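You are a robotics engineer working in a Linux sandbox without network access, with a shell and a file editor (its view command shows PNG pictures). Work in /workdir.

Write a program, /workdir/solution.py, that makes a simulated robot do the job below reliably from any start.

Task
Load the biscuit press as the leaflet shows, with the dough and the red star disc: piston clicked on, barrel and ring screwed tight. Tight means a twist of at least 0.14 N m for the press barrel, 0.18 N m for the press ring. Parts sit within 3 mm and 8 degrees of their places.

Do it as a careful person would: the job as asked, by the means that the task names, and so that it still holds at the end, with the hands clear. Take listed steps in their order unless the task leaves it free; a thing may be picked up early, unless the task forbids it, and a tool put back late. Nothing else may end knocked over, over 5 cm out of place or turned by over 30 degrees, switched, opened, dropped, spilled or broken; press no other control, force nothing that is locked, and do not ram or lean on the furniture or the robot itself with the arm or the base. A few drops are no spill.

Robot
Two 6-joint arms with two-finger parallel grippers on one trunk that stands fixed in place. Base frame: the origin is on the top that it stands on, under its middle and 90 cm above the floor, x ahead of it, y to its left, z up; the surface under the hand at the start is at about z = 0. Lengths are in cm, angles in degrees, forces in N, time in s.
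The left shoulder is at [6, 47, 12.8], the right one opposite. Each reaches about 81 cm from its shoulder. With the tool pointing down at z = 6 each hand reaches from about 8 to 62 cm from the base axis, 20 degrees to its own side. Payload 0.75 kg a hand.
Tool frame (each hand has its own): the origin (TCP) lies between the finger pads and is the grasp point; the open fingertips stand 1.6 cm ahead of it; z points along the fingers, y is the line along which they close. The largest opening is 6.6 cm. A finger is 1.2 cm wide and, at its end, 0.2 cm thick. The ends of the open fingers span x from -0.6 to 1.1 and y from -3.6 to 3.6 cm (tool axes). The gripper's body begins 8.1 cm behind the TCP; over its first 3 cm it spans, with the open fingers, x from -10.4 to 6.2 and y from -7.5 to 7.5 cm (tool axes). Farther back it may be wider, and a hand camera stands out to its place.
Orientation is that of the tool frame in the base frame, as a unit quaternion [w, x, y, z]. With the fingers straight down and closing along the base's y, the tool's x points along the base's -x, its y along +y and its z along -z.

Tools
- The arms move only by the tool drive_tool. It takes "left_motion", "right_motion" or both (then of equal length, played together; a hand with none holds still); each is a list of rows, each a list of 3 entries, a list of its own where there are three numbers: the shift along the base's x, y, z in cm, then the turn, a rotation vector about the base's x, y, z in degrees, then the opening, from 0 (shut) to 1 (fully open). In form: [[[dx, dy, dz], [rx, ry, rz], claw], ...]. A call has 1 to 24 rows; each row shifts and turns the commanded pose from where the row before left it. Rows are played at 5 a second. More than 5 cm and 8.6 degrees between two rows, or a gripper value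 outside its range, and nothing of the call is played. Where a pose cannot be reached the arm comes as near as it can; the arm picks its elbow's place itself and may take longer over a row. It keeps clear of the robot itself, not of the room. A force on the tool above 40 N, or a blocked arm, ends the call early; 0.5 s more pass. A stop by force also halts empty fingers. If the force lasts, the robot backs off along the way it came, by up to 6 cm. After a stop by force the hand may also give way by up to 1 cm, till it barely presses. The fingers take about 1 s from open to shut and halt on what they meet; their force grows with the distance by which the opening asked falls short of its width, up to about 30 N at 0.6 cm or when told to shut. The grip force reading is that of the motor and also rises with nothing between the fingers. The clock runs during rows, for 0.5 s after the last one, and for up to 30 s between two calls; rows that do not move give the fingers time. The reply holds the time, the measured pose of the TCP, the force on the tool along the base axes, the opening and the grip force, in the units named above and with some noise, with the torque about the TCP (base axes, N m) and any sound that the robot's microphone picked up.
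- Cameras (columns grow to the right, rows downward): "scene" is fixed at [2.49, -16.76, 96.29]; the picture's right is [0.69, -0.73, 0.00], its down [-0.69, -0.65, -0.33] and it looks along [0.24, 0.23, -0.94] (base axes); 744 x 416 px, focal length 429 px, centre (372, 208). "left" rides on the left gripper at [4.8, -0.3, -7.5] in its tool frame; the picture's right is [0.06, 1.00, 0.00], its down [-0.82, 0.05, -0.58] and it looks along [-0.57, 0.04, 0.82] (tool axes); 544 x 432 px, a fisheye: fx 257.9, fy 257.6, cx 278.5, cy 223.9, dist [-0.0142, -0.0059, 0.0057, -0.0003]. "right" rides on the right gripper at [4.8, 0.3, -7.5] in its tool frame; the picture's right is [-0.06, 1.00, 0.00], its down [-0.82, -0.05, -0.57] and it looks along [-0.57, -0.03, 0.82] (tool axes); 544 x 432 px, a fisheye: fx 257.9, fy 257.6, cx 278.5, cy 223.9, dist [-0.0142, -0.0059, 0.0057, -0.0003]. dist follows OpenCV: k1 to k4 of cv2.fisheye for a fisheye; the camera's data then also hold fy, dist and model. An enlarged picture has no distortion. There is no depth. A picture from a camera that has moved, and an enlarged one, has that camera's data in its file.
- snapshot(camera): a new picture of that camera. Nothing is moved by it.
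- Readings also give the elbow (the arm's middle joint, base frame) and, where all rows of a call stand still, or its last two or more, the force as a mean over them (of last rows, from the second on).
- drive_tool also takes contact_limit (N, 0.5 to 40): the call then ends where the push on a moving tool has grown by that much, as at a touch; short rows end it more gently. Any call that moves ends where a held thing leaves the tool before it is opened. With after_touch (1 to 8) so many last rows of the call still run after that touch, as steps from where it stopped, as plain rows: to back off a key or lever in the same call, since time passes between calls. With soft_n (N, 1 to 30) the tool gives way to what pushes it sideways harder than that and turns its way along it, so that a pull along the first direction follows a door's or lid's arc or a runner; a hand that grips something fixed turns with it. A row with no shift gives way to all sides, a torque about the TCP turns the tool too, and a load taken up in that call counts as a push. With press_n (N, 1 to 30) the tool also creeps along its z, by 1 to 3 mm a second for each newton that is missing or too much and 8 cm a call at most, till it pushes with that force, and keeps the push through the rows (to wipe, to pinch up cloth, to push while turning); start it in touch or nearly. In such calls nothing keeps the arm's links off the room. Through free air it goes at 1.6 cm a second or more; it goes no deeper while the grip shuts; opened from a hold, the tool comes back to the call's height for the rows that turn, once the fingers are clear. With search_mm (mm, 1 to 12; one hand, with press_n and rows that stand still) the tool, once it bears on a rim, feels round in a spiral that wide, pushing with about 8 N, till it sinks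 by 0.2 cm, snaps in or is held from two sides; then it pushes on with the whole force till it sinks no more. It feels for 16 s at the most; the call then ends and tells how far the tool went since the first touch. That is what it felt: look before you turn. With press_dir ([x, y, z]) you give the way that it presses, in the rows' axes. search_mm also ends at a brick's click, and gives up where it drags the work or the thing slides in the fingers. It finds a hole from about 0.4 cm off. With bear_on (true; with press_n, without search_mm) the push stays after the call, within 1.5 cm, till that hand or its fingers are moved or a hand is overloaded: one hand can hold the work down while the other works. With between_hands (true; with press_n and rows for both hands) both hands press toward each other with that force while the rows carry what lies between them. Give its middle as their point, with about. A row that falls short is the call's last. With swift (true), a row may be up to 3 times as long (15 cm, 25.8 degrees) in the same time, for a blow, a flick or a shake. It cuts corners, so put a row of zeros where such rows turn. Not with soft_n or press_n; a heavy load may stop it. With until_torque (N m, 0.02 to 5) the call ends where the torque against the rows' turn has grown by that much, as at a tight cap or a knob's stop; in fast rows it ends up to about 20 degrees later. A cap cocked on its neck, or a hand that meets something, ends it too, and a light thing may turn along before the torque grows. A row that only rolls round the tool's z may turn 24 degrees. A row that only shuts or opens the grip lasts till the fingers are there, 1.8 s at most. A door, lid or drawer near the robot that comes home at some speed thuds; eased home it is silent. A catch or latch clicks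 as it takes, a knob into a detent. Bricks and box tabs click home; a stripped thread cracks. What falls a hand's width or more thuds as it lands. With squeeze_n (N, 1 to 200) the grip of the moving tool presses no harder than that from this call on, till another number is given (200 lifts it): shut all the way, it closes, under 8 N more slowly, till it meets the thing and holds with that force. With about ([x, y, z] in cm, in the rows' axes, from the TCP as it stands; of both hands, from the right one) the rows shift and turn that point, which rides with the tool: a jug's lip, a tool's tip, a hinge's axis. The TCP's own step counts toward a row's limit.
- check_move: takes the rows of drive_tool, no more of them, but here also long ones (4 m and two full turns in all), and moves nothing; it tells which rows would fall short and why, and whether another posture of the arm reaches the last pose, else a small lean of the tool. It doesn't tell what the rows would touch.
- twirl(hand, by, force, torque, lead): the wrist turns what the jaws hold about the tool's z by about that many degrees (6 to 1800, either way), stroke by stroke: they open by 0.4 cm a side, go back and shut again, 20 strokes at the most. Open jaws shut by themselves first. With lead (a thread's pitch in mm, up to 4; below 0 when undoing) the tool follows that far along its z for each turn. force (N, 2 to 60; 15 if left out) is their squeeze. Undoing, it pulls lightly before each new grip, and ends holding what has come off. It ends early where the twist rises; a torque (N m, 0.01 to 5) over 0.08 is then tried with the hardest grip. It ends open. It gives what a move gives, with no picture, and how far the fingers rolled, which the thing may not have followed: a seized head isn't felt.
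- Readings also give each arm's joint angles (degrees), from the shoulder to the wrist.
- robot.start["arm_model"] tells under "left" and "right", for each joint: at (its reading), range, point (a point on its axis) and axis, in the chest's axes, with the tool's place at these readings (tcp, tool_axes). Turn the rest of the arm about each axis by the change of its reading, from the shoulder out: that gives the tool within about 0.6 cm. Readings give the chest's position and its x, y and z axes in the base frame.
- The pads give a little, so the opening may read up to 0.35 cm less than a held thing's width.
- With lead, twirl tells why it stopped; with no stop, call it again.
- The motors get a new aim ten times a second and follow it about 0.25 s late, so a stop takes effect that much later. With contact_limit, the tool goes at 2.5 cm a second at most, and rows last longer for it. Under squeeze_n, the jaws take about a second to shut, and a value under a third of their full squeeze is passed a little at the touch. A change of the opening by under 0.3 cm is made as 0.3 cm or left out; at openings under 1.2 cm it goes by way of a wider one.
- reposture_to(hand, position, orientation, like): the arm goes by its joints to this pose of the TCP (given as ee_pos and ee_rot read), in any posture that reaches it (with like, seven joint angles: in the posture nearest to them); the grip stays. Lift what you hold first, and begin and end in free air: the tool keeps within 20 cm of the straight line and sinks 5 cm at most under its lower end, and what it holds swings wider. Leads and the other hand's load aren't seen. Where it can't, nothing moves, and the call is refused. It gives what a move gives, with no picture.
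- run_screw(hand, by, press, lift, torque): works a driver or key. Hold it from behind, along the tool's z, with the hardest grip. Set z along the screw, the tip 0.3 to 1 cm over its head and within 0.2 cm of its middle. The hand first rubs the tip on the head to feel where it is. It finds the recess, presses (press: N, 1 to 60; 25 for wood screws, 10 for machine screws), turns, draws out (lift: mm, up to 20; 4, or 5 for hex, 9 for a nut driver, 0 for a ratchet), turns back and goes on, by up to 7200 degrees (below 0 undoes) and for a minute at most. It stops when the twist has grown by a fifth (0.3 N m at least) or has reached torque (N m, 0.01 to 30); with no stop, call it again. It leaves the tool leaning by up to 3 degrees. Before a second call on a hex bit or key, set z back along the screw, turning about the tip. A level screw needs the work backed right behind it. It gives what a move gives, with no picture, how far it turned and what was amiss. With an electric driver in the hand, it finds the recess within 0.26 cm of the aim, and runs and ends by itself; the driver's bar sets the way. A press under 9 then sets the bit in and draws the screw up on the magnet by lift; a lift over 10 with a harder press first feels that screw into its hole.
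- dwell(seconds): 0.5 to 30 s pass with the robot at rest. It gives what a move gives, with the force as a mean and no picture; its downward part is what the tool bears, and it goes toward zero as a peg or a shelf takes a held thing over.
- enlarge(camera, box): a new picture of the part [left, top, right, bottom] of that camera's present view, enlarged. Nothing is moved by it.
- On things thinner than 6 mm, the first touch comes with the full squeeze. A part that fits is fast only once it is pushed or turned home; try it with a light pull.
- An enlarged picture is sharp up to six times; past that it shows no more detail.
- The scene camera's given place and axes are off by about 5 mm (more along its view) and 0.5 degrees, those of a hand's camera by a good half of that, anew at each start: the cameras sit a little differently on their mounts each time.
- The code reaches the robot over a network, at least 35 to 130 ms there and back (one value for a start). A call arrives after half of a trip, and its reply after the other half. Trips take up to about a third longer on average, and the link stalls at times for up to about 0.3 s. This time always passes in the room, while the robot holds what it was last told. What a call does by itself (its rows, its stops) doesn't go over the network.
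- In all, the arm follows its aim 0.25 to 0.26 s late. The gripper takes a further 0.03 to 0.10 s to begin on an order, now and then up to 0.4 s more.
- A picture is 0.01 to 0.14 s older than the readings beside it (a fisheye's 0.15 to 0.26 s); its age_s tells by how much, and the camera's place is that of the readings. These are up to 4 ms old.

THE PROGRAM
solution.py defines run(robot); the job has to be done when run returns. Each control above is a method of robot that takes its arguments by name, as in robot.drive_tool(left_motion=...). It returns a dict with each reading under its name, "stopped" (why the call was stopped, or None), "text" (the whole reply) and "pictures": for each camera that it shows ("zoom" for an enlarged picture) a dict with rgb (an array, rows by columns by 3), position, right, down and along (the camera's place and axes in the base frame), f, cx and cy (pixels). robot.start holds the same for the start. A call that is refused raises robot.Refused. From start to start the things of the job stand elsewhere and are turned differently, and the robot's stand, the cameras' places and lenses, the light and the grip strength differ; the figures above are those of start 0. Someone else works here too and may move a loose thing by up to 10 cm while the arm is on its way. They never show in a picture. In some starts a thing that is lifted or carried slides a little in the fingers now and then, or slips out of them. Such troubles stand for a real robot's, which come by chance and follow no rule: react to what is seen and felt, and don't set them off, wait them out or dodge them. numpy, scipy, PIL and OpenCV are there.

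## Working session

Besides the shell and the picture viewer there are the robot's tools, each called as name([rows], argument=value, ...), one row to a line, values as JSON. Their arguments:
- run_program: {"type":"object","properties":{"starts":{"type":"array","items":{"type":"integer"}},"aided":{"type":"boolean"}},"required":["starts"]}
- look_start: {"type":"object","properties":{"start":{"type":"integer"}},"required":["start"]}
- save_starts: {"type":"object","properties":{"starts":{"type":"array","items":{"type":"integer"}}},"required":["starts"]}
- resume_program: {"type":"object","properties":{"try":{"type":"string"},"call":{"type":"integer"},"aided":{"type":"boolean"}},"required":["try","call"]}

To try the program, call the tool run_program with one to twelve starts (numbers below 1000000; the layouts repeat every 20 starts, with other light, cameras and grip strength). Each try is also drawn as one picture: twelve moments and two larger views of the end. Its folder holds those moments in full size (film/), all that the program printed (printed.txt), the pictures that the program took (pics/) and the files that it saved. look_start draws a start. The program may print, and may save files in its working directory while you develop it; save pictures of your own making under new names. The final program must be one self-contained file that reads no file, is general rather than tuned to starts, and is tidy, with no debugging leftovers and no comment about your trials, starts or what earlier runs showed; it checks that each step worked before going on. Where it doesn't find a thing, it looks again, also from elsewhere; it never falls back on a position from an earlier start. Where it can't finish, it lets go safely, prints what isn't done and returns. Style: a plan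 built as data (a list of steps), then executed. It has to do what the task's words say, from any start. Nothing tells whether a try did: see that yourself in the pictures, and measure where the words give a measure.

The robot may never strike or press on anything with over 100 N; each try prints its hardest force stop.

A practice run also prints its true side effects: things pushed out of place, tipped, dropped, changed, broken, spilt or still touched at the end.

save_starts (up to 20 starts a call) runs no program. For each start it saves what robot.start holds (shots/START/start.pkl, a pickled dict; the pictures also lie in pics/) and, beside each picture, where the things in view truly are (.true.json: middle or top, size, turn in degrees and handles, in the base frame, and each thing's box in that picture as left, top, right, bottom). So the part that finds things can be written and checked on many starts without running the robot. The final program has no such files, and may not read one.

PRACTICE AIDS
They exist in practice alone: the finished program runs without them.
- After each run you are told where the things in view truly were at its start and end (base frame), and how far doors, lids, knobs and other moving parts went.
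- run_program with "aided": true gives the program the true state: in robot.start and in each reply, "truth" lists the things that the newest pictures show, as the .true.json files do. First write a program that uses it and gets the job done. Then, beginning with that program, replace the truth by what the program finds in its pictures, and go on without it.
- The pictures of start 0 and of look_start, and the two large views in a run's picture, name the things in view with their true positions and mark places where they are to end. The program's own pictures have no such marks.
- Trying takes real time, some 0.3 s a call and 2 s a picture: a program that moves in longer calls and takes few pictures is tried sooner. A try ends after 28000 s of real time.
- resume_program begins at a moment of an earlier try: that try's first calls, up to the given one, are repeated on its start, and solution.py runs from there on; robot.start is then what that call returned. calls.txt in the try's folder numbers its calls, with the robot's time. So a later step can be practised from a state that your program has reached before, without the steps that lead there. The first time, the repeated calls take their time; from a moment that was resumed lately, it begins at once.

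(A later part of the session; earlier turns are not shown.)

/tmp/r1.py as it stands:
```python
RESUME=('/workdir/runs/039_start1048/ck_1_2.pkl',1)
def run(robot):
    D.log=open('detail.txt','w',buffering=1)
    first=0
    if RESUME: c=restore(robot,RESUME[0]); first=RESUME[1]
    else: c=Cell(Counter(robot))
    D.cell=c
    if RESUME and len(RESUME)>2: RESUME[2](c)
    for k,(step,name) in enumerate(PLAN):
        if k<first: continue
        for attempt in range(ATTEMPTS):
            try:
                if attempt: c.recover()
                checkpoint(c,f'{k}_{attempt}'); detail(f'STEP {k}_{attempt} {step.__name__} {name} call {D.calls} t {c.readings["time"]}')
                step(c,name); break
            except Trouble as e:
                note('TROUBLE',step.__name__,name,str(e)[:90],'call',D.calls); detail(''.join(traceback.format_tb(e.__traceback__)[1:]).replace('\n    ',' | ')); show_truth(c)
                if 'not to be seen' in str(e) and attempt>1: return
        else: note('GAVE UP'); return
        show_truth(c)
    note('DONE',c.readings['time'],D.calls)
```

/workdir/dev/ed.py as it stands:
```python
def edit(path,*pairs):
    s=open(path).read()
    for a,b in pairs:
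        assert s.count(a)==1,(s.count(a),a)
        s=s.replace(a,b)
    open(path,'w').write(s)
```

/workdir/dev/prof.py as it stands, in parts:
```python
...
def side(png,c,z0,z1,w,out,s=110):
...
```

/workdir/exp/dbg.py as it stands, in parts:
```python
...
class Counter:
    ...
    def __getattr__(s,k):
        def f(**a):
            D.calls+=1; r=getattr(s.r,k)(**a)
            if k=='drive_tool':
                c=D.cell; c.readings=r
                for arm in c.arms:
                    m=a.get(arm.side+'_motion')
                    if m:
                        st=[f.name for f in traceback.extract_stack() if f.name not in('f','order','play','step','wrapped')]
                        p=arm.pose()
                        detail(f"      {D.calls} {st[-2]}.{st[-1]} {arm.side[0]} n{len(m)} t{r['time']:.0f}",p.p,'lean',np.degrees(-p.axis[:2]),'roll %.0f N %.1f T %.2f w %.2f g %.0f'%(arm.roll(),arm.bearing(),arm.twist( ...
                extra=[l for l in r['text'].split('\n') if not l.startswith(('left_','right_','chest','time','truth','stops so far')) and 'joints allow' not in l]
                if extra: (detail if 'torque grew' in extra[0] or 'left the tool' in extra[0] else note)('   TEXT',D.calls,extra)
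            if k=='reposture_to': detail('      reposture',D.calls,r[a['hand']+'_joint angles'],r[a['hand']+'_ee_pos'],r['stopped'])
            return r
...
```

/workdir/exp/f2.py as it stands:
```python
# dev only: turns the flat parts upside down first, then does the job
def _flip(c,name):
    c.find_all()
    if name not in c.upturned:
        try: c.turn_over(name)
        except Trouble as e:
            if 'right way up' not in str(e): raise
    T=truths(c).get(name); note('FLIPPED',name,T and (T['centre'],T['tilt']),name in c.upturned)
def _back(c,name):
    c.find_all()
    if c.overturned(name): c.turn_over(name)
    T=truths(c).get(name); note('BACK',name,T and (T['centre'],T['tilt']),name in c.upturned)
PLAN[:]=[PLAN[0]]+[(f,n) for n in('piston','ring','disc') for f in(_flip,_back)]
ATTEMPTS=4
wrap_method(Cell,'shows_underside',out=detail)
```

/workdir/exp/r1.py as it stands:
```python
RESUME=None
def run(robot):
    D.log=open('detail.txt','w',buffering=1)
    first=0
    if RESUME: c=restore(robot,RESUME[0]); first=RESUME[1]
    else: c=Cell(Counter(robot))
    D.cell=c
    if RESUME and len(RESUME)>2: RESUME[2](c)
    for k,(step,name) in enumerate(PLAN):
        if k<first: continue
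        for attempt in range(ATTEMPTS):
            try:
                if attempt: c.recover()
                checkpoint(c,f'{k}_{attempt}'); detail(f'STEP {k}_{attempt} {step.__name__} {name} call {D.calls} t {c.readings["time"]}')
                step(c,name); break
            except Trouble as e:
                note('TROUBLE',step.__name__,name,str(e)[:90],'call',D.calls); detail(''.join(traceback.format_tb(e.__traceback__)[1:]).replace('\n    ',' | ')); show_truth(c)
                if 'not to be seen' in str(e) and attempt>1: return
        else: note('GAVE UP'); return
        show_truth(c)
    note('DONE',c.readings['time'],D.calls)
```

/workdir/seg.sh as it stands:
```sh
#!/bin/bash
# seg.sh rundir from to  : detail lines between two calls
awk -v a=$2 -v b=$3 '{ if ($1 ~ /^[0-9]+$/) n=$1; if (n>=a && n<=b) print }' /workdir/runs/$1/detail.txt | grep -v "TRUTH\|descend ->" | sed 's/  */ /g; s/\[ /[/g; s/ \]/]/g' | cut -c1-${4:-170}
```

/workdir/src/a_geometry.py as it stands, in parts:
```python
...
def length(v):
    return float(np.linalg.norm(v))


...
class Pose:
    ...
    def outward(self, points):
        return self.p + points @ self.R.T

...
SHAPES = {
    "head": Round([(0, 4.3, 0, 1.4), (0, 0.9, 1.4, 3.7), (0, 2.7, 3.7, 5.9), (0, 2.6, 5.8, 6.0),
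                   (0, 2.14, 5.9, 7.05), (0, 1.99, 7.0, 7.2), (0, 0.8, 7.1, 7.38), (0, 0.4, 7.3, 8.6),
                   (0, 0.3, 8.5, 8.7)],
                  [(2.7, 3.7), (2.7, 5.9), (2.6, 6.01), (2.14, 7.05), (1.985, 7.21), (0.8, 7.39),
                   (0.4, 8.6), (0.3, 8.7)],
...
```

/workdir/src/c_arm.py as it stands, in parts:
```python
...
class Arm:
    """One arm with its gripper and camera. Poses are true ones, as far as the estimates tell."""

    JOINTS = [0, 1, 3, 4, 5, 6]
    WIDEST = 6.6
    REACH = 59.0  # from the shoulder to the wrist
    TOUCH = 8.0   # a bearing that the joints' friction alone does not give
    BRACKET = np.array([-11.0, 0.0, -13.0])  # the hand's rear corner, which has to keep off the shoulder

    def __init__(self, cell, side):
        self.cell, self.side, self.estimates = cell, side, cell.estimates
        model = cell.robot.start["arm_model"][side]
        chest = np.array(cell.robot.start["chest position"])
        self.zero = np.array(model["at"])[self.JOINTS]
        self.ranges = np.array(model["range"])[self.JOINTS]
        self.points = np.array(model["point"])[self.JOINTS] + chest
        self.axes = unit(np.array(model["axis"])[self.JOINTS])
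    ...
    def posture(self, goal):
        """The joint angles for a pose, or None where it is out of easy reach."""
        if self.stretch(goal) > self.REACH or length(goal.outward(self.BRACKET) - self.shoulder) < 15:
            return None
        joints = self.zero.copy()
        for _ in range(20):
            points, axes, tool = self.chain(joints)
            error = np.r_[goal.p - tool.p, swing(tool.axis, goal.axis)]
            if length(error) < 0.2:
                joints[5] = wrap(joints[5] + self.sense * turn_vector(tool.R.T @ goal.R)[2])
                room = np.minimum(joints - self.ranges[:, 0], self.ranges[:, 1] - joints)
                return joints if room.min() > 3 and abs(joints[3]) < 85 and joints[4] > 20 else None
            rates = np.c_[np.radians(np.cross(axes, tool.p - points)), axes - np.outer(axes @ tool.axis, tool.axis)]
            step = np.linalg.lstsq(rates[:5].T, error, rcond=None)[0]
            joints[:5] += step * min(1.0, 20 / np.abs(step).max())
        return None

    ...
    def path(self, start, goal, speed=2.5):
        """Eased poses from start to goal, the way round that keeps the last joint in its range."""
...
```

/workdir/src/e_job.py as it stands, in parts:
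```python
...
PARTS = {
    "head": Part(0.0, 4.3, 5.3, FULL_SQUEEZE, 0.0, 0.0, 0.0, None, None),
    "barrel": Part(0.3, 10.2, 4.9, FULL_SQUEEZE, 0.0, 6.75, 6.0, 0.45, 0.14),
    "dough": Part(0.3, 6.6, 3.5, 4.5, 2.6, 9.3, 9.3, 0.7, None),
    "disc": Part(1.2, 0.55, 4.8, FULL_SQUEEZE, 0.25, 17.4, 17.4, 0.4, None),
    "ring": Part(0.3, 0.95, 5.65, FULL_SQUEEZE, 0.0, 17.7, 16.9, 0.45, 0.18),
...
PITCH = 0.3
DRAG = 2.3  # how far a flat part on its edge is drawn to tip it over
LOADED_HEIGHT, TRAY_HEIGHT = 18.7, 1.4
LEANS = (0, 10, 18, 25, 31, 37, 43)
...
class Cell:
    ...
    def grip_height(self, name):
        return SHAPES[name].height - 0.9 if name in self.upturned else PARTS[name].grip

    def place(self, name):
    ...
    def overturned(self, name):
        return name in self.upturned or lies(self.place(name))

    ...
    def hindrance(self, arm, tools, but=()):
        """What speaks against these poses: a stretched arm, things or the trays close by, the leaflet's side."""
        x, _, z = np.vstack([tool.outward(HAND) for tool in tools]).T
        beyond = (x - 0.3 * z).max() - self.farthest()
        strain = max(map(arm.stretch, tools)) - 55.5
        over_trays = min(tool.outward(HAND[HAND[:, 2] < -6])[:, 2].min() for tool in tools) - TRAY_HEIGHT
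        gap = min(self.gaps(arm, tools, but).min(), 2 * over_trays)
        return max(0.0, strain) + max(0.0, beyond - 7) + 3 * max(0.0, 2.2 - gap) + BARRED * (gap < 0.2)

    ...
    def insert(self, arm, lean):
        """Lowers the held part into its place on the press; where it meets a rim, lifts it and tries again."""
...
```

```bash
cd /workdir && python3 - <<'E'
import sys; sys.path.insert(0,'dev'); from ed import edit
edit('src/c_arm.py',
('''    BRACKET = np.array([-11.0, 0.0, -13.0])  # the hand's rear corner, which has to keep off the shoulder
''',''),
(''' or length(goal.outward(self.BRACKET) - self.shoulder) < 15:''',':'))
edit('src/e_job.py',
('''        """What speaks against these poses: a stretched arm, things or the trays close by, the leaflet's side."""''',
'''        """What speaks against these poses: a stretched or folded arm, things or trays close by, the leaflet's side."""'''),
('''        strain = max(map(arm.stretch, tools)) - 55.5
''','''        strain = max(max(stretch - 55.5, 3 * (20 - stretch)) for stretch in map(arm.stretch, tools))
'''),
('''        return SHAPES[name].height - 0.9 if name in self.upturned else PARTS[name].grip
''','''        return TURNING_GRIPS[name] if name in TURNING_GRIPS and self.overturned(name) else PARTS[name].grip
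'''),
('''DRAG = 2.3  # how far a flat part on its edge is drawn to tip it over
''','''TURNING_GRIPS = {"piston": 1.25, "disc": 0.1, "ring": 1.2}  # the fingertips' height on a flat part that is overturned
DRAG = 2.3  # how far it is drawn, on its edge, to tip it over
'''))
edit('exp/f2.py',("ATTEMPTS=4","ATTEMPTS=5\nCell.grip_height=lambda self,name:{'piston':1.15,'ring':1.2,'disc':.55}[name] if not self.overturned(name) else TURNING_GRIPS[name]"))
E
./build.sh exp/dbg.py exp/r1.py; python3 dev/plan_test.py $(seq 0 19) > /tmp/plan_new.txt; diff <(sed 's/[0-9.]*s / /' /tmp/plan_old.txt | tr '|' '\n') <(sed 's/[0-9.]*s / /' /tmp/plan_new.txt| tr '|' '\n') | grep '^[<>]' | paste - - ; ./build.sh exp/dbg.py exp/f2.py exp/r1.py; sed -i "s/(detail if 'torque grew' in extra\[0\] or/(detail if 'torque grew' in extra[0] or \"robot's body\" in extra[0] or/" exp/dbg.py; ./build.sh exp/dbg.py exp/f2.py exp/r1.py
```

```text
<  ring l aside 0 lean 18 cost 6.3	>  ring l aside 0 lean 10 cost 6.8
<  ring l aside 15 lean 25 cost 7.2	>  ring l aside 45 lean 25 cost 8.2
<  ring l aside 0 lean 18 cost 6.6	>  ring l aside 0 lean 10 cost 6.8
<  ring l aside 0 lean 18 cost 6.7	>  ring l aside 0 lean 10 cost 6.9
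<  ring l aside 0 lean 18 cost 6.7	>  ring l aside -15 lean 18 cost 7.0
<  ring l aside 0 lean 18 cost 6.8	>  ring l aside 0 lean 18 cost 7.0
<  ring l aside -15 lean 43 cost 8.6	>  ring l aside -30 lean 31 cost 8.9
<  ring l aside -30 lean 43 cost 10.9	>  ring l aside -30 lean 37 cost 11.2
```

run_program(starts=[1048,1031,1034,1036], aided=true)

```text
start 1048: the program ran to its end; ended at 623 s after 476 calls; force stops 0; side effects: none; picture: runs/042_start1048/film.png
truly, at the start (base frame, cm): biscuit press head middle [24.2, -9.9, 4.4], turned 41.0 degrees; dough roll middle [36.0, -23.2, 4.3], turned -90.0 degrees; star disc middle [26.0, -23.2, 1.9], turned -90.0 degrees; press piston middle [33.9, 8.2, 1.3], turned 35.0 degrees; press barrel middle [38.8, 14.8, 6.4], turned -96.0 degrees; press ring middle [29.3, 20.3, 1.3], turned -96.0 degrees; press parts tray middle [33.8, 15.3, 0.6], turned -96.0 degrees; bar disc middle [36.0, -32.8, 1.9], turned -90.0 degrees; flower disc middle [26.0, -32.8, 1.9], turned -90.0 degrees; press disc tray middle [31.0, -28.0, 0.7], turned -90.0 degrees; biscuit press leaflet middle [65.9, 4.2, 13.3], turned -99.0 degrees
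truly, at the end (base frame, cm): biscuit press head middle [24.2, -9.9, 4.4], turned 41.0 degrees; dough roll middle [35.8, -23.1, 4.3], turned -90.0 degrees; star disc middle [25.0, -22.6, 1.9], turned -141.0 degrees; press piston middle [28.9, 9.5, 1.3], turned 46.0 degrees; press barrel middle [36.6, 15.5, 6.4], turned -99.0 degrees; press ring middle [26.2, 22.3, 1.3], turned 159.0 degrees; flower disc middle [25.8, -32.7, 1.9], turned -90.0 degrees; press disc tray middle [30.8, -27.9, 0.7], turned -90.0 degrees; bar disc middle [35.8, -32.7, 1.9], turned -90.0 degrees; press parts tray middle [31.7, 16.2, 0.6], turned -99.0 degrees
   find piston: err 1.2 at [32.5, 8.5, 1.3] tilt 180
FLIPPED piston ([32.5, 8.5, 1.3], 180) True
   find piston: err 1.1 at [29.3, 9.1, 1.3] tilt 0
BACK piston ([29.3, 9.1, 1.3], 0) False
   find ring: err 0.8 at [26.3, 20.8, 1.3] tilt 180
FLIPPED ring ([26.3, 20.8, 1.3], 180) True
   find ring: err 1.0 at [26.2, 22.3, 1.3] tilt 0
BACK ring ([26.2, 22.3, 1.3], 0) False
   find disc: err 0.3 at [25.6, -23.0, 1.9] tilt 180
FLIPPED disc ([25.6, -23.0, 1.9], 180) True
   find disc: err 0.2 at [25.0, -22.6, 1.9] tilt 0
BACK disc ([25.0, -22.6, 1.9], 0) False
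DONE 620.9 476

start 1031: the program ran to its end; ended at 695 s after 490 calls; force stops 0; side effects: none; picture: runs/042_start1031/film.png
truly, at the start (base frame, cm): biscuit press head middle [15.6, -3.0, 4.4], turned -173.0 degrees; dough roll middle [18.4, -17.1, 4.3], turned -43.0 degrees; star disc middle [11.8, -17.2, 1.9], turned -98.0 degrees; press piston middle [10.3, 15.1, 1.3], turned 89.0 degrees; press barrel middle [21.0, 19.0, 6.4], turned -90.0 degrees; press ring middle [11.0, 23.5, 1.3], turned -90.0 degrees; biscuit press leaflet middle [43.6, 8.6, 13.3], turned -78.0 degrees; bar disc middle [20.4, -28.1, 1.9], turned -98.0 degrees; press disc tray middle [16.1, -22.6, 0.7], turned -98.0 degrees; press parts tray middle [16.0, 19.0, 0.6], turned -90.0 degrees; flower disc middle [10.5, -26.7, 1.9], turned -98.0 degrees; chopping board middle [50.0, -37.0, 0.7], turned 90.0 degrees
truly, at the end (base frame, cm): biscuit press head middle [15.6, -3.0, 4.4], turned -173.0 degrees; dough roll middle [18.3, -17.2, 4.3], turned -44.0 degrees; star disc middle [14.1, -15.6, 1.5], turned -101.0 degrees; press piston middle [7.3, 15.2, 1.7], turned 77.0 degrees; press barrel middle [19.8, 18.5, 6.4], turned -88.0 degrees; press ring middle [6.5, 25.3, 2.1], turned -103.0 degrees; press disc tray middle [15.7, -22.6, 0.7], turned -98.0 degrees; flower disc middle [10.1, -26.7, 1.9], turned -98.0 degrees; bar disc middle [20.0, -28.1, 1.9], turned -98.0 degrees; press parts tray middle [14.8, 18.3, 0.6], turned -88.0 degrees; biscuit press leaflet middle [43.6, 8.6, 13.3], turned -78.0 degrees
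truly, parts that move: label drawer slides from 0 (shut) to 240 (open) mm: 0 at the start, 0 to 0 on the way, 0 at the end; scoop drawer slides from 0 (shut) to 240 (open) mm: 0 at the start, 0 to 0 on the way, 0 at the end
   find piston: err 0.7 at [8.7, 14.5, 1.3] tilt 180
FLIPPED piston ([8.7, 14.5, 1.3], 180) True
TROUBLE _back piston stopped in row 3 (left hand): the held thing left the tool; the commanded pose is now the  call 121
   find piston: err 0.7 at [8.7, 14.2, 1.3] tilt 180
   find piston: err 0.6 at [7.4, 14.7, 1.7] tilt 11
BACK piston ([7.4, 14.7, 1.7], 11) False
   find ring: err 0.5 at [8.8, 24.3, 1.7] tilt 171
FLIPPED ring ([8.8, 24.3, 1.7], 171) True
   find ring: err 0.8 at [6.5, 25.3, 2.1] tilt 0
BACK ring ([6.5, 25.3, 2.1], 0) False
   find disc: err 0.3 at [11.7, -17.0, 1.9] tilt 180
FLIPPED disc ([11.7, -17.0, 1.9], 180) True
TROUBLE _back disc stopped in row 2 (right hand): the held thing left the tool; the commanded pose is now the call 470
   find disc: err 0.4 at [14.1, -15.6, 1.5] tilt 18
BACK disc ([14.1, -15.6, 1.5], 18) False
DONE 691.7 490

start 1034: the program ran to its end; ended at 786 s after 603 calls; force stops 0; side effects: none; picture: runs/042_start1034/film.png
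truly, at the start (base frame, cm): biscuit press head middle [18.5, 0.5, 4.4], turned -45.0 degrees; dough roll middle [23.3, -18.3, 4.3], turned 171.0 degrees; star disc middle [17.1, -17.1, 1.9], turned -106.0 degrees; press piston middle [18.0, 17.4, 1.3], turned -85.0 degrees; press barrel middle [27.5, 22.8, 6.4], turned -85.0 degrees; press ring middle [19.3, 25.5, 1.3], turned -9.0 degrees; biscuit press leaflet middle [48.8, 7.7, 13.3], turned -97.0 degrees; bar disc middle [24.0, -29.1, 1.9], turned -106.0 degrees; press disc tray middle [20.6, -23.1, 0.7], turned -106.0 degrees; press parts tray middle [22.6, 22.4, 0.6], turned -85.0 degrees; flower disc middle [14.4, -26.3, 1.9], turned -106.0 degrees; chopping board middle [55.0, -37.0, 0.7], turned 90.0 degrees
truly, at the end (base frame, cm): biscuit press head middle [18.5, 0.5, 4.4], turned -45.0 degrees; dough roll middle [21.7, -18.4, 4.3], turned 173.0 degrees; star disc middle [19.2, -17.8, 2.9], turned -118.0 degrees; press piston middle [12.5, 18.1, 1.8], turned -136.0 degrees; press barrel middle [25.5, 22.2, 6.4], turned -87.0 degrees; press ring middle [15.4, 24.7, 1.3], turned -42.0 degrees; bar disc middle [22.7, -29.2, 1.9], turned -104.0 degrees; flower disc middle [13.0, -26.8, 1.9], turned -104.0 degrees; press disc tray middle [19.0, -23.4, 0.7], turned -104.0 degrees; press parts tray middle [20.5, 22.0, 0.6], turned -87.0 degrees; biscuit press leaflet middle [48.8, 7.7, 13.3], turned -97.0 degrees; chopping board middle [55.0, -37.0, 0.7], turned 90.0 degrees
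TROUBLE _flip piston stopped in row 2 (left hand): the held thing left the tool; the commanded pose is now the  call 57
   find piston: err 0.4 at [17.9, 17.3, 1.3] tilt 0
TROUBLE _flip piston stopped in row 2 (left hand): the held thing left the tool; the commanded pose is now the  call 98
   find piston: err 0.4 at [17.8, 17.4, 1.3] tilt 0
   find piston: err 0.3 at [15.8, 16.9, 1.3] tilt 180
FLIPPED piston ([15.8, 16.9, 1.3], 180) True
   find piston: err 0.1 at [12.4, 17.9, 1.8] tilt 14
BACK piston ([12.4, 17.9, 1.8], 14) False
   find ring: err 0.3 at [17.4, 24.9, 1.3] tilt 180
FLIPPED ring ([17.4, 24.9, 1.3], 180) True
   find ring: err 0.4 at [15.4, 24.7, 1.3] tilt 0
BACK ring ([15.4, 24.7, 1.3], 0) False
   find disc: err 0.3 at [17.2, -15.5, 1.7] tilt 161
FLIPPED disc ([17.2, -15.5, 1.7], 161) True
TROUBLE _back disc the fingers met something at the disc call 505
   TEXT 543 ['heard: thud', 'stopped in row 13 (right hand): the held thing left the tool; the commanded pose is now the measured one']
TROUBLE _back disc stopped in row 13 (right hand): the held thing left the tool; the commanded pose is now th call 543
   find disc: NOT FOUND at [19.2, -17.8, 2.9] tilt 90
TROUBLE _back disc the disc is not to be seen call 602

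start 1036: the program ran to its end; ended at 727 s after 490 calls; force stops 0; side effects: none; picture: runs/042_start1036/film.png
truly, at the start (base frame, cm): biscuit press head middle [28.0, -6.8, 4.4], turned -140.0 degrees; dough roll middle [31.6, -23.4, 4.3], turned -89.0 degrees; star disc middle [21.6, -23.5, 1.9], turned -89.0 degrees; press piston middle [24.2, 9.1, 1.3], turned -72.0 degrees; press barrel middle [34.8, 14.7, 6.4], turned -92.0 degrees; press ring middle [25.0, 19.6, 1.3], turned -92.0 degrees; press disc tray middle [26.7, -28.2, 0.7], turned -89.0 degrees; bar disc middle [31.7, -32.9, 1.9], turned -89.0 degrees; flower disc middle [21.7, -33.1, 1.9], turned -89.0 degrees; press parts tray middle [29.8, 14.9, 0.6], turned -92.0 degrees; biscuit press leaflet middle [62.6, 1.6, 13.3], turned -89.0 degrees; chopping board middle [60.0, -42.0, 0.7], turned 90.0 degrees
truly, at the end (base frame, cm): biscuit press head middle [28.0, -6.8, 4.4], turned -140.0 degrees; dough roll middle [31.7, -23.3, 4.3], turned -89.0 degrees; star disc middle [19.4, -24.1, 1.7], turned -65.0 degrees; press piston middle [26.1, 9.0, 1.3], turned -116.0 degrees; press barrel middle [33.8, 14.4, 6.4], turned -89.0 degrees; press ring middle [25.5, 24.6, 1.8], turned -155.0 degrees; flower disc middle [21.8, -33.0, 1.9], turned -89.0 degrees; press disc tray middle [26.7, -28.1, 0.7], turned -89.0 degrees; bar disc middle [31.8, -32.9, 1.9], turned -89.0 degrees; press parts tray middle [28.8, 14.3, 0.6], turned -89.0 degrees
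TROUBLE _flip piston the piston is not where it was call 37
   find piston: err 1.4 at [24.2, 9.1, 1.3] tilt 0
TROUBLE _flip piston the piston is not where it was call 58
   find piston: err 0.1 at [30.2, 10.0, 1.3] tilt 0
   find piston: err 0.5 at [28.2, 9.5, 1.3] tilt 180
FLIPPED piston ([28.2, 9.5, 1.3], 180) True
   find piston: err 0.7 at [26.6, 9.8, 1.3] tilt 0
BACK piston ([26.6, 9.8, 1.3], 0) False
   find ring: err 0.5 at [25.5, 21.8, 1.8] tilt 171
FLIPPED ring ([25.5, 21.8, 1.8], 171) True
   find ring: err 0.6 at [25.5, 24.6, 1.8] tilt 20
BACK ring ([25.5, 24.6, 1.8], 20) False
   find disc: err 0.9 at [20.8, -23.8, 1.9] tilt 180
FLIPPED disc ([20.8, -23.8, 1.9], 180) True
   find disc: err 1.0 at [19.4, -24.1, 1.7] tilt 24
BACK disc ([19.4, -24.1, 1.7], 24) False
DONE 724.1 490
```

```bash
cd /workdir; ./seg.sh 042_start1034 46 57 170 | grep -v "File\|^$"; echo; ./seg.sh 042_start1031 110 121 170| grep -v "File\|^$"; echo;  ./seg.sh 042_start1031 459 470 170| grep -v "File\|^$"; echo; ./seg.sh 042_start1034 530 543 170| grep -v "File\|^$"
```

```text
 46 take.descend l n2 t57 [16.78 16.92 3.57] lean [-33.4 -8.92] roll 51 N 5.0 T 0.07 w 6.60 g 0
 47 take.descend l n1 t58 [16.87 16.86 3.21] lean [-33.27 -9.] roll 50 N 4.1 T 0.06 w 6.60 g 0
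 48 take.descend l n1 t58 [16.95 16.68 3.1] lean [-33.34 -8.58] roll 50 N 4.7 T 0.08 w 6.60 g 0
 49 take.descend l n1 t59 [16.95 16.79 2.98] lean [-33.32 -8.73] roll 50 N 3.8 T 0.05 w 6.60 g 0
 50 take.descend l n1 t60 [16.99 17.05 2.83] lean [-33.32 -8.98] roll 50 N 0.2 T 0.06 w 6.60 g 0
 51 take.descend l n1 t61 [17. 17.12 2.78] lean [-33.31 -9.09] roll 50 N 0.4 T 0.02 w 6.60 g 0
 52 take.descend l n1 t61 [16.96 17.13 2.79] lean [-33.35 -9.22] roll 50 N 3.4 T 0.08 w 6.60 g 0
 53 take.descend l n1 t62 [16.91 17.01 2.8] lean [-33.31 -8.95] roll 50 N 3.9 T 0.05 w 6.60 g 0
 54 take.set_opening l n3 t64 [16.89 16.74 2.87] lean [-33.33 -8.62] roll 50 N 2.9 T 0.05 w 4.05 g 33
 55 take.rise l n2 t65 [16.95 16.88 2.9] lean [-33.48 -8.97] roll 50 N -4.6 T -0.00 w 4.05 g 33 foot [17.92 17.34 0.51]
 56 take.rise l n2 t66 [16.86 16.86 3.19] lean [-33.23 -8.93] roll 51 N -8.9 T -0.02 w 4.05 g 32 foot [17.81 17.33 0.79]
 57 take.rise l n2 t67 [16.86 16.7 3.78] lean [-33.24 -9.05] roll 52 N 0.6 T -0.03 w 0.00 g 23 foot [17.82 17.16 1.39]
 TEXT 57 ['stopped in row 2 (left hand): the held thing left the tool; the commanded pose is now the measured one']
TROUBLE _flip piston stopped in row 2 (left hand): the held thing left the tool; the commanded pose is now the call 57

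 110 take.descend l n2 t158 [8.51 15.87 3.74] lean [-17.29 30.01] roll 75 N 2.3 T -0.02 w 6.61 g 0
 111 take.descend l n1 t158 [8.42 15.84 3.41] lean [-17.41 29.83] roll 73 N 3.4 T 0.09 w 6.61 g 0
 112 take.descend l n1 t159 [8.4 15.78 3.19] lean [-17.41 29.97] roll 71 N 2.6 T 0.07 w 6.61 g 0
 113 take.set_opening l n3 t161 [8.35 15.89 3.03] lean [-17.01 29.7] roll 73 N 1.9 T -0.15 w 4.00 g 29
 114 take.rise l n2 t162 [8.34 16.03 3.11] lean [-16.97 29.25] roll 75 N -6.4 T -0.07 w 4.00 g 29 foot [8.93 15.17 0.56]
 115 take.rise l n2 t163 [8.46 16.11 3.42] lean [-17.16 29.18] roll 77 N -4.9 T 0.10 w 4.00 g 29 foot [9.06 15.26 0.87]
 116 take.rise l n2 t164 [8.46 15.99 3.86] lean [-17.26 29.5] roll 78 N -4.2 T 0.06 w 4.00 g 29 foot [9.07 15.12 1.31]
 117 take.rise l n2 t166 [8.31 15.99 4.28] lean [-17.09 29.5] roll 82 N -5.5 T -0.06 w 4.00 g 29 foot [8.91 15.12 1.74]
 118 take.rise l n1 t166 [8.33 15.81 4.5] lean [-16.94 29.85] roll 82 N -4.5 T -0.03 w 4.00 g 28 foot [8.92 14.93 1.97]
 [20] check_grip mid [9.03 14.69 3.22] moved [0.12 -0.38 -0.01] tilt [-0.41 1.41] match 0.95 seen 0.89
 stance piston -> cost 3.5 yaw -25
 120 go.move l n2 t168 [8.34 15.9 5.93] lean [-16.96 29.73] roll 90 N -6.1 T -0.08 w 4.00 g 29 foot [9.07 14.6 3.38]
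 121 go.move l n3 t170 [8.45 15.77 9.58] lean [-17.25 29.82] roll 105 N 1.0 T -0.02 w 0.00 g 20 foot [9.19 14.47 7.04]
 TEXT 121 ['stopped in row 3 (left hand): the held thing left the tool; the commanded pose is now the measured one']
TROUBLE _back piston stopped in row 3 (left hand): the held thing left the tool; the commanded pose is now the call 121

 459 turn_over.descend r n2 t660 [12.46 -16.57 5.] lean [-43.35 -15.18] roll 140 N 5.3 T -0.07 w 4.79 g 29 foot [13.79 -16.13 4.03]
 460 turn_over.descend r n2 t661 [12.4 -16.67 4.55] lean [-43.36 -15.23] roll 142 N 4.2 T -0.03 w 4.79 g 30 foot [13.72 -16.23 3.58]
 461 turn_over.descend r n2 t662 [12.5 -16.62 4.16] lean [-43.37 -15.24] roll 142 N 6.2 T -0.05 w 4.79 g 29 foot [13.82 -16.18 3.19]
 462 turn_over.descend r n2 t663 [12.48 -16.58 3.78] lean [-43.31 -15.15] roll 143 N 5.5 T -0.00 w 4.79 g 29 foot [13.81 -16.14 2.81]
 463 turn_over.descend r n2 t664 [12.57 -16.56 3.75] lean [-43.53 -15.26] roll 144 N 16.0 T 0.04 w 4.79 g 29 foot [13.9 -16.12 2.79]
 464 turn_over.set_opening r n3 t665 [12.53 -16.49 3.61] lean [-43.44 -15.42] roll 144 N 9.9 T -0.05 w 4.87 g 8
 465 turn_over.draw r n1 t666 [12.43 -16.49 3.59] lean [-43.46 -15.32] roll 144 N 7.9 T 0.07 w 4.87 g 8
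 466 turn_over.draw r n2 t667 [11.94 -16.66 3.34] lean [-43.25 -15.41] roll 145 N 7.3 T 0.05 w 4.87 g 9
 467 turn_over.draw r n1 t668 [11.78 -16.7 3.17] lean [-43.51 -15.44] roll 146 N 7.8 T -0.01 w 4.84 g 8
 468 turn_over.draw r n1 t669 [11.73 -16.72 3.07] lean [-43.49 -15.44] roll 146 N 8.3 T 0.07 w 4.84 g 8
 469 turn_over.draw r n1 t670 [11.67 -16.88 2.87] lean [-43.44 -15.35] roll 146 N 6.9 T 0.08 w 4.84 g 8
 470 turn_over.draw r n2 t672 [10.93 -17.21 2.34] lean [-43.19 -15.24] roll 148 N 0.0 T -0.02 w 3.53 g 7
 TEXT 470 ['stopped in row 2 (right hand): the held thing left the tool; the commanded pose is now the measured one']
TROUBLE _back disc stopped in row 2 (right hand): the held thing left the tool; the commanded pose is now the call 470

 530 take.descend r n1 t697 [16.46 -16.25 3.04] lean [-18.3 -4.82] roll -107 N 4.2 T -0.10 w 6.60 g 0
 531 take.descend r n1 t698 [16.45 -16.23 3.01] lean [-18.39 -4.94] roll -107 N 11.1 T -0.10 w 6.56 g 0
 532 take.ease_off r n1 t698 [16.42 -16.3 3.01] lean [-18.64 -4.8] roll -106 N 4.5 T -0.13 w 6.60 g 0
 533 take.ease_off r n1 t699 [16.25 -16.55 2.94] lean [-18.28 -4.04] roll -107 N -2.7 T 0.06 w 6.60 g 0
 534 take.set_opening r n3 t701 [16.31 -16.54 3.09] lean [-18.38 -4.06] roll -107 N 0.4 T 0.04 w 4.38 g 32
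 535 take.rise r n2 t702 [16.29 -16.84 3.13] lean [-18.4 -3.13] roll -108 N -6.7 T 0.05 w 4.38 g 31 foot [16.85 -16.52 1.1]
 536 take.rise r n2 t702 [16.26 -16.6 3.57] lean [-18.36 -4.17] roll -108 N -6.6 T 0.04 w 4.38 g 32 foot [16.82 -16.25 1.54]
 537 take.rise r n2 t704 [16.22 -16.54 3.83] lean [-18.24 -4.17] roll -108 N -7.9 T 0.06 w 4.38 g 32 foot [16.77 -16.18 1.81]
 538 take.rise r n2 t704 [16.29 -16.47 4.35] lean [-18.23 -4.28] roll -109 N -8.2 T 0.08 w 4.38 g 32 foot [16.84 -16.11 2.32]
 539 take.rise r n1 t705 [16.35 -16.56 4.65] lean [-18.36 -3.78] roll -110 N -7.3 T 0.07 w 4.38 g 32 foot [16.9 -16.22 2.62]
 [54] check_grip mid [17.54 -16.25 3.17] moved [0.45 -0.24 0.01] tilt [16.92 5.35] match 0.89 seen 0.91
 stance disc -> cost 1.6 yaw -4
 541 go.move r n3 t707 [16.35 -16.58 9.58] lean [-18.46 -3.47] roll -114 N -7.9 T 0.01 w 4.38 g 32 foot [17.31 -16.4 7.56]
 542 go.move r n3 t708 [16.38 -16.42 13.44] lean [-18.46 -3.57] roll -118 N -7.5 T 0.02 w 4.38 g 33 foot [17.35 -16.24 11.42]
 543 go.move r n24 t711 [16.72 -15.86 14.44] lean [-25.09 -4.33] roll -75 N 0.0 T 0.03 w 0.00 g 25 foot [17.91 -15.82 12.54]
 TEXT 543 ['heard: thud', 'stopped in row 13 (right hand): the held thing left the tool; the commanded pose is now the measured one']
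TROUBLE _back disc stopped in row 13 (right hand): the held thing left the tool; the commanded pose is now th call 543
```

```bash
cd /workdir && wc -l src/*.py && grep -n "TURNING_GRIPS\|DRAG\b\|SWIVEL_SQUEEZE" src/*.py && awk 'length>120 {print FILENAME": "FNR}' src/*.py; cat build.sh; cat exp/drop.py; cat dr.sh
```

```text
  275 src/a_geometry.py
  143 src/b_vision.py
   79 src/b_zdetect.py
  320 src/c_arm.py
  780 src/e_job.py
 1597 total
src/e_job.py:7:FULL_SQUEEZE, SWIVEL_SQUEEZE = 200, 8
src/e_job.py:17:TURNING_GRIPS = {"piston": 1.25, "disc": 0.1, "ring": 1.2}  # the fingertips' height on a flat part that is overturned
src/e_job.py:18:DRAG = 2.3  # how far it is drawn, on its edge, to tip it over
src/e_job.py:107:        return TURNING_GRIPS[name] if name in TURNING_GRIPS and self.overturned(name) else PARTS[name].grip
src/e_job.py:409:            cost = self.stance(arm, name, grasp, place.p * [1, 1, 0], DRAG)[0]
src/e_job.py:482:        goal = carrying(grasp, foot, hand_rotation(self.stance(arm, name, grasp, foot, DRAG)[1]))
src/e_job.py:487:        arm.set_opening(0, SWIVEL_SQUEEZE)
src/e_job.py:488:        arm.draw(DRAG * (goal * arm.grasp).axis, 10.0)
#!/bin/bash
cd /workdir; cat src/[a-e]_*.py "$@" > solution.py; python3 -m py_compile solution.py
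# ======================= dev only: lets go of parts in mid-carry, to practise the recovery
import random
DROPS={'piston':1,'barrel':1,'dough':1,'disc':2,'ring':2}
D.left=None; D.rng=None
def note(*a): print(*a,file=D.log); (a[0] in('DONE','GAVE UP')) and print(*a)
_ins=Cell.insert
def insert(self,arm,lean):
    if D.rng is None: D.rng=random.Random(int(self.robot.start['pictures']['scene']['rgb'].sum()))
    if DROPS.get(arm.held,0)>0:
        DROPS[arm.held]-=1; D.left=D.rng.uniform(2,14 if arm.held=='piston' else 26); D.arm=arm
    try: _ins(self,arm,lean)
    finally: D.left=None
Cell.insert=insert
_play=Arm.play
def play(self,twists,**o):
    if D.left is not None and self is D.arm:
        for k,t in enumerate(twists):
            D.left-=length(t[:3])
            if D.left<0:
                D.left=None
                if k>20: _play(self,twists[:k-20]); twists=twists[k-20:]; k=20
                rows=[[t[:3].tolist(),t[3:].tolist(),self.claw if i<k else 1.0] for i,t in enumerate(twists[:k+2])]
                self.cell.order('drive_tool',**{self.side+'_motion':rows}); self.cell.order('dwell',seconds=2.0)
                T=truths(self.cell).get(self.held)
                detail('DROP',self.held,'from',(self.pose()*self.grasp).p.round(1).tolist(),'to',T and (T['centre'],T['tilt']),'press',self.cell.on_press(0)[:2].round(1).tolist())
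                raise Trouble('dropped on purpose')
    return _play(self,twists,**o)
Arm.play=play
#!/bin/bash
for d in /workdir/runs/$1*; do echo "== $(basename $d)"; grep -E "^DROP|^TROUBLE|   find|withdraw|set_down|^DONE|^GAVE" $d/detail.txt | grep -v "on purpose\|barrel: err.*dough: err\|  File" | sed 's/TROUBLE put_on/  T/; s/stopped in row.*left the tool.*call/LEFT call/' | cut -c1-${2:-130}; done
```

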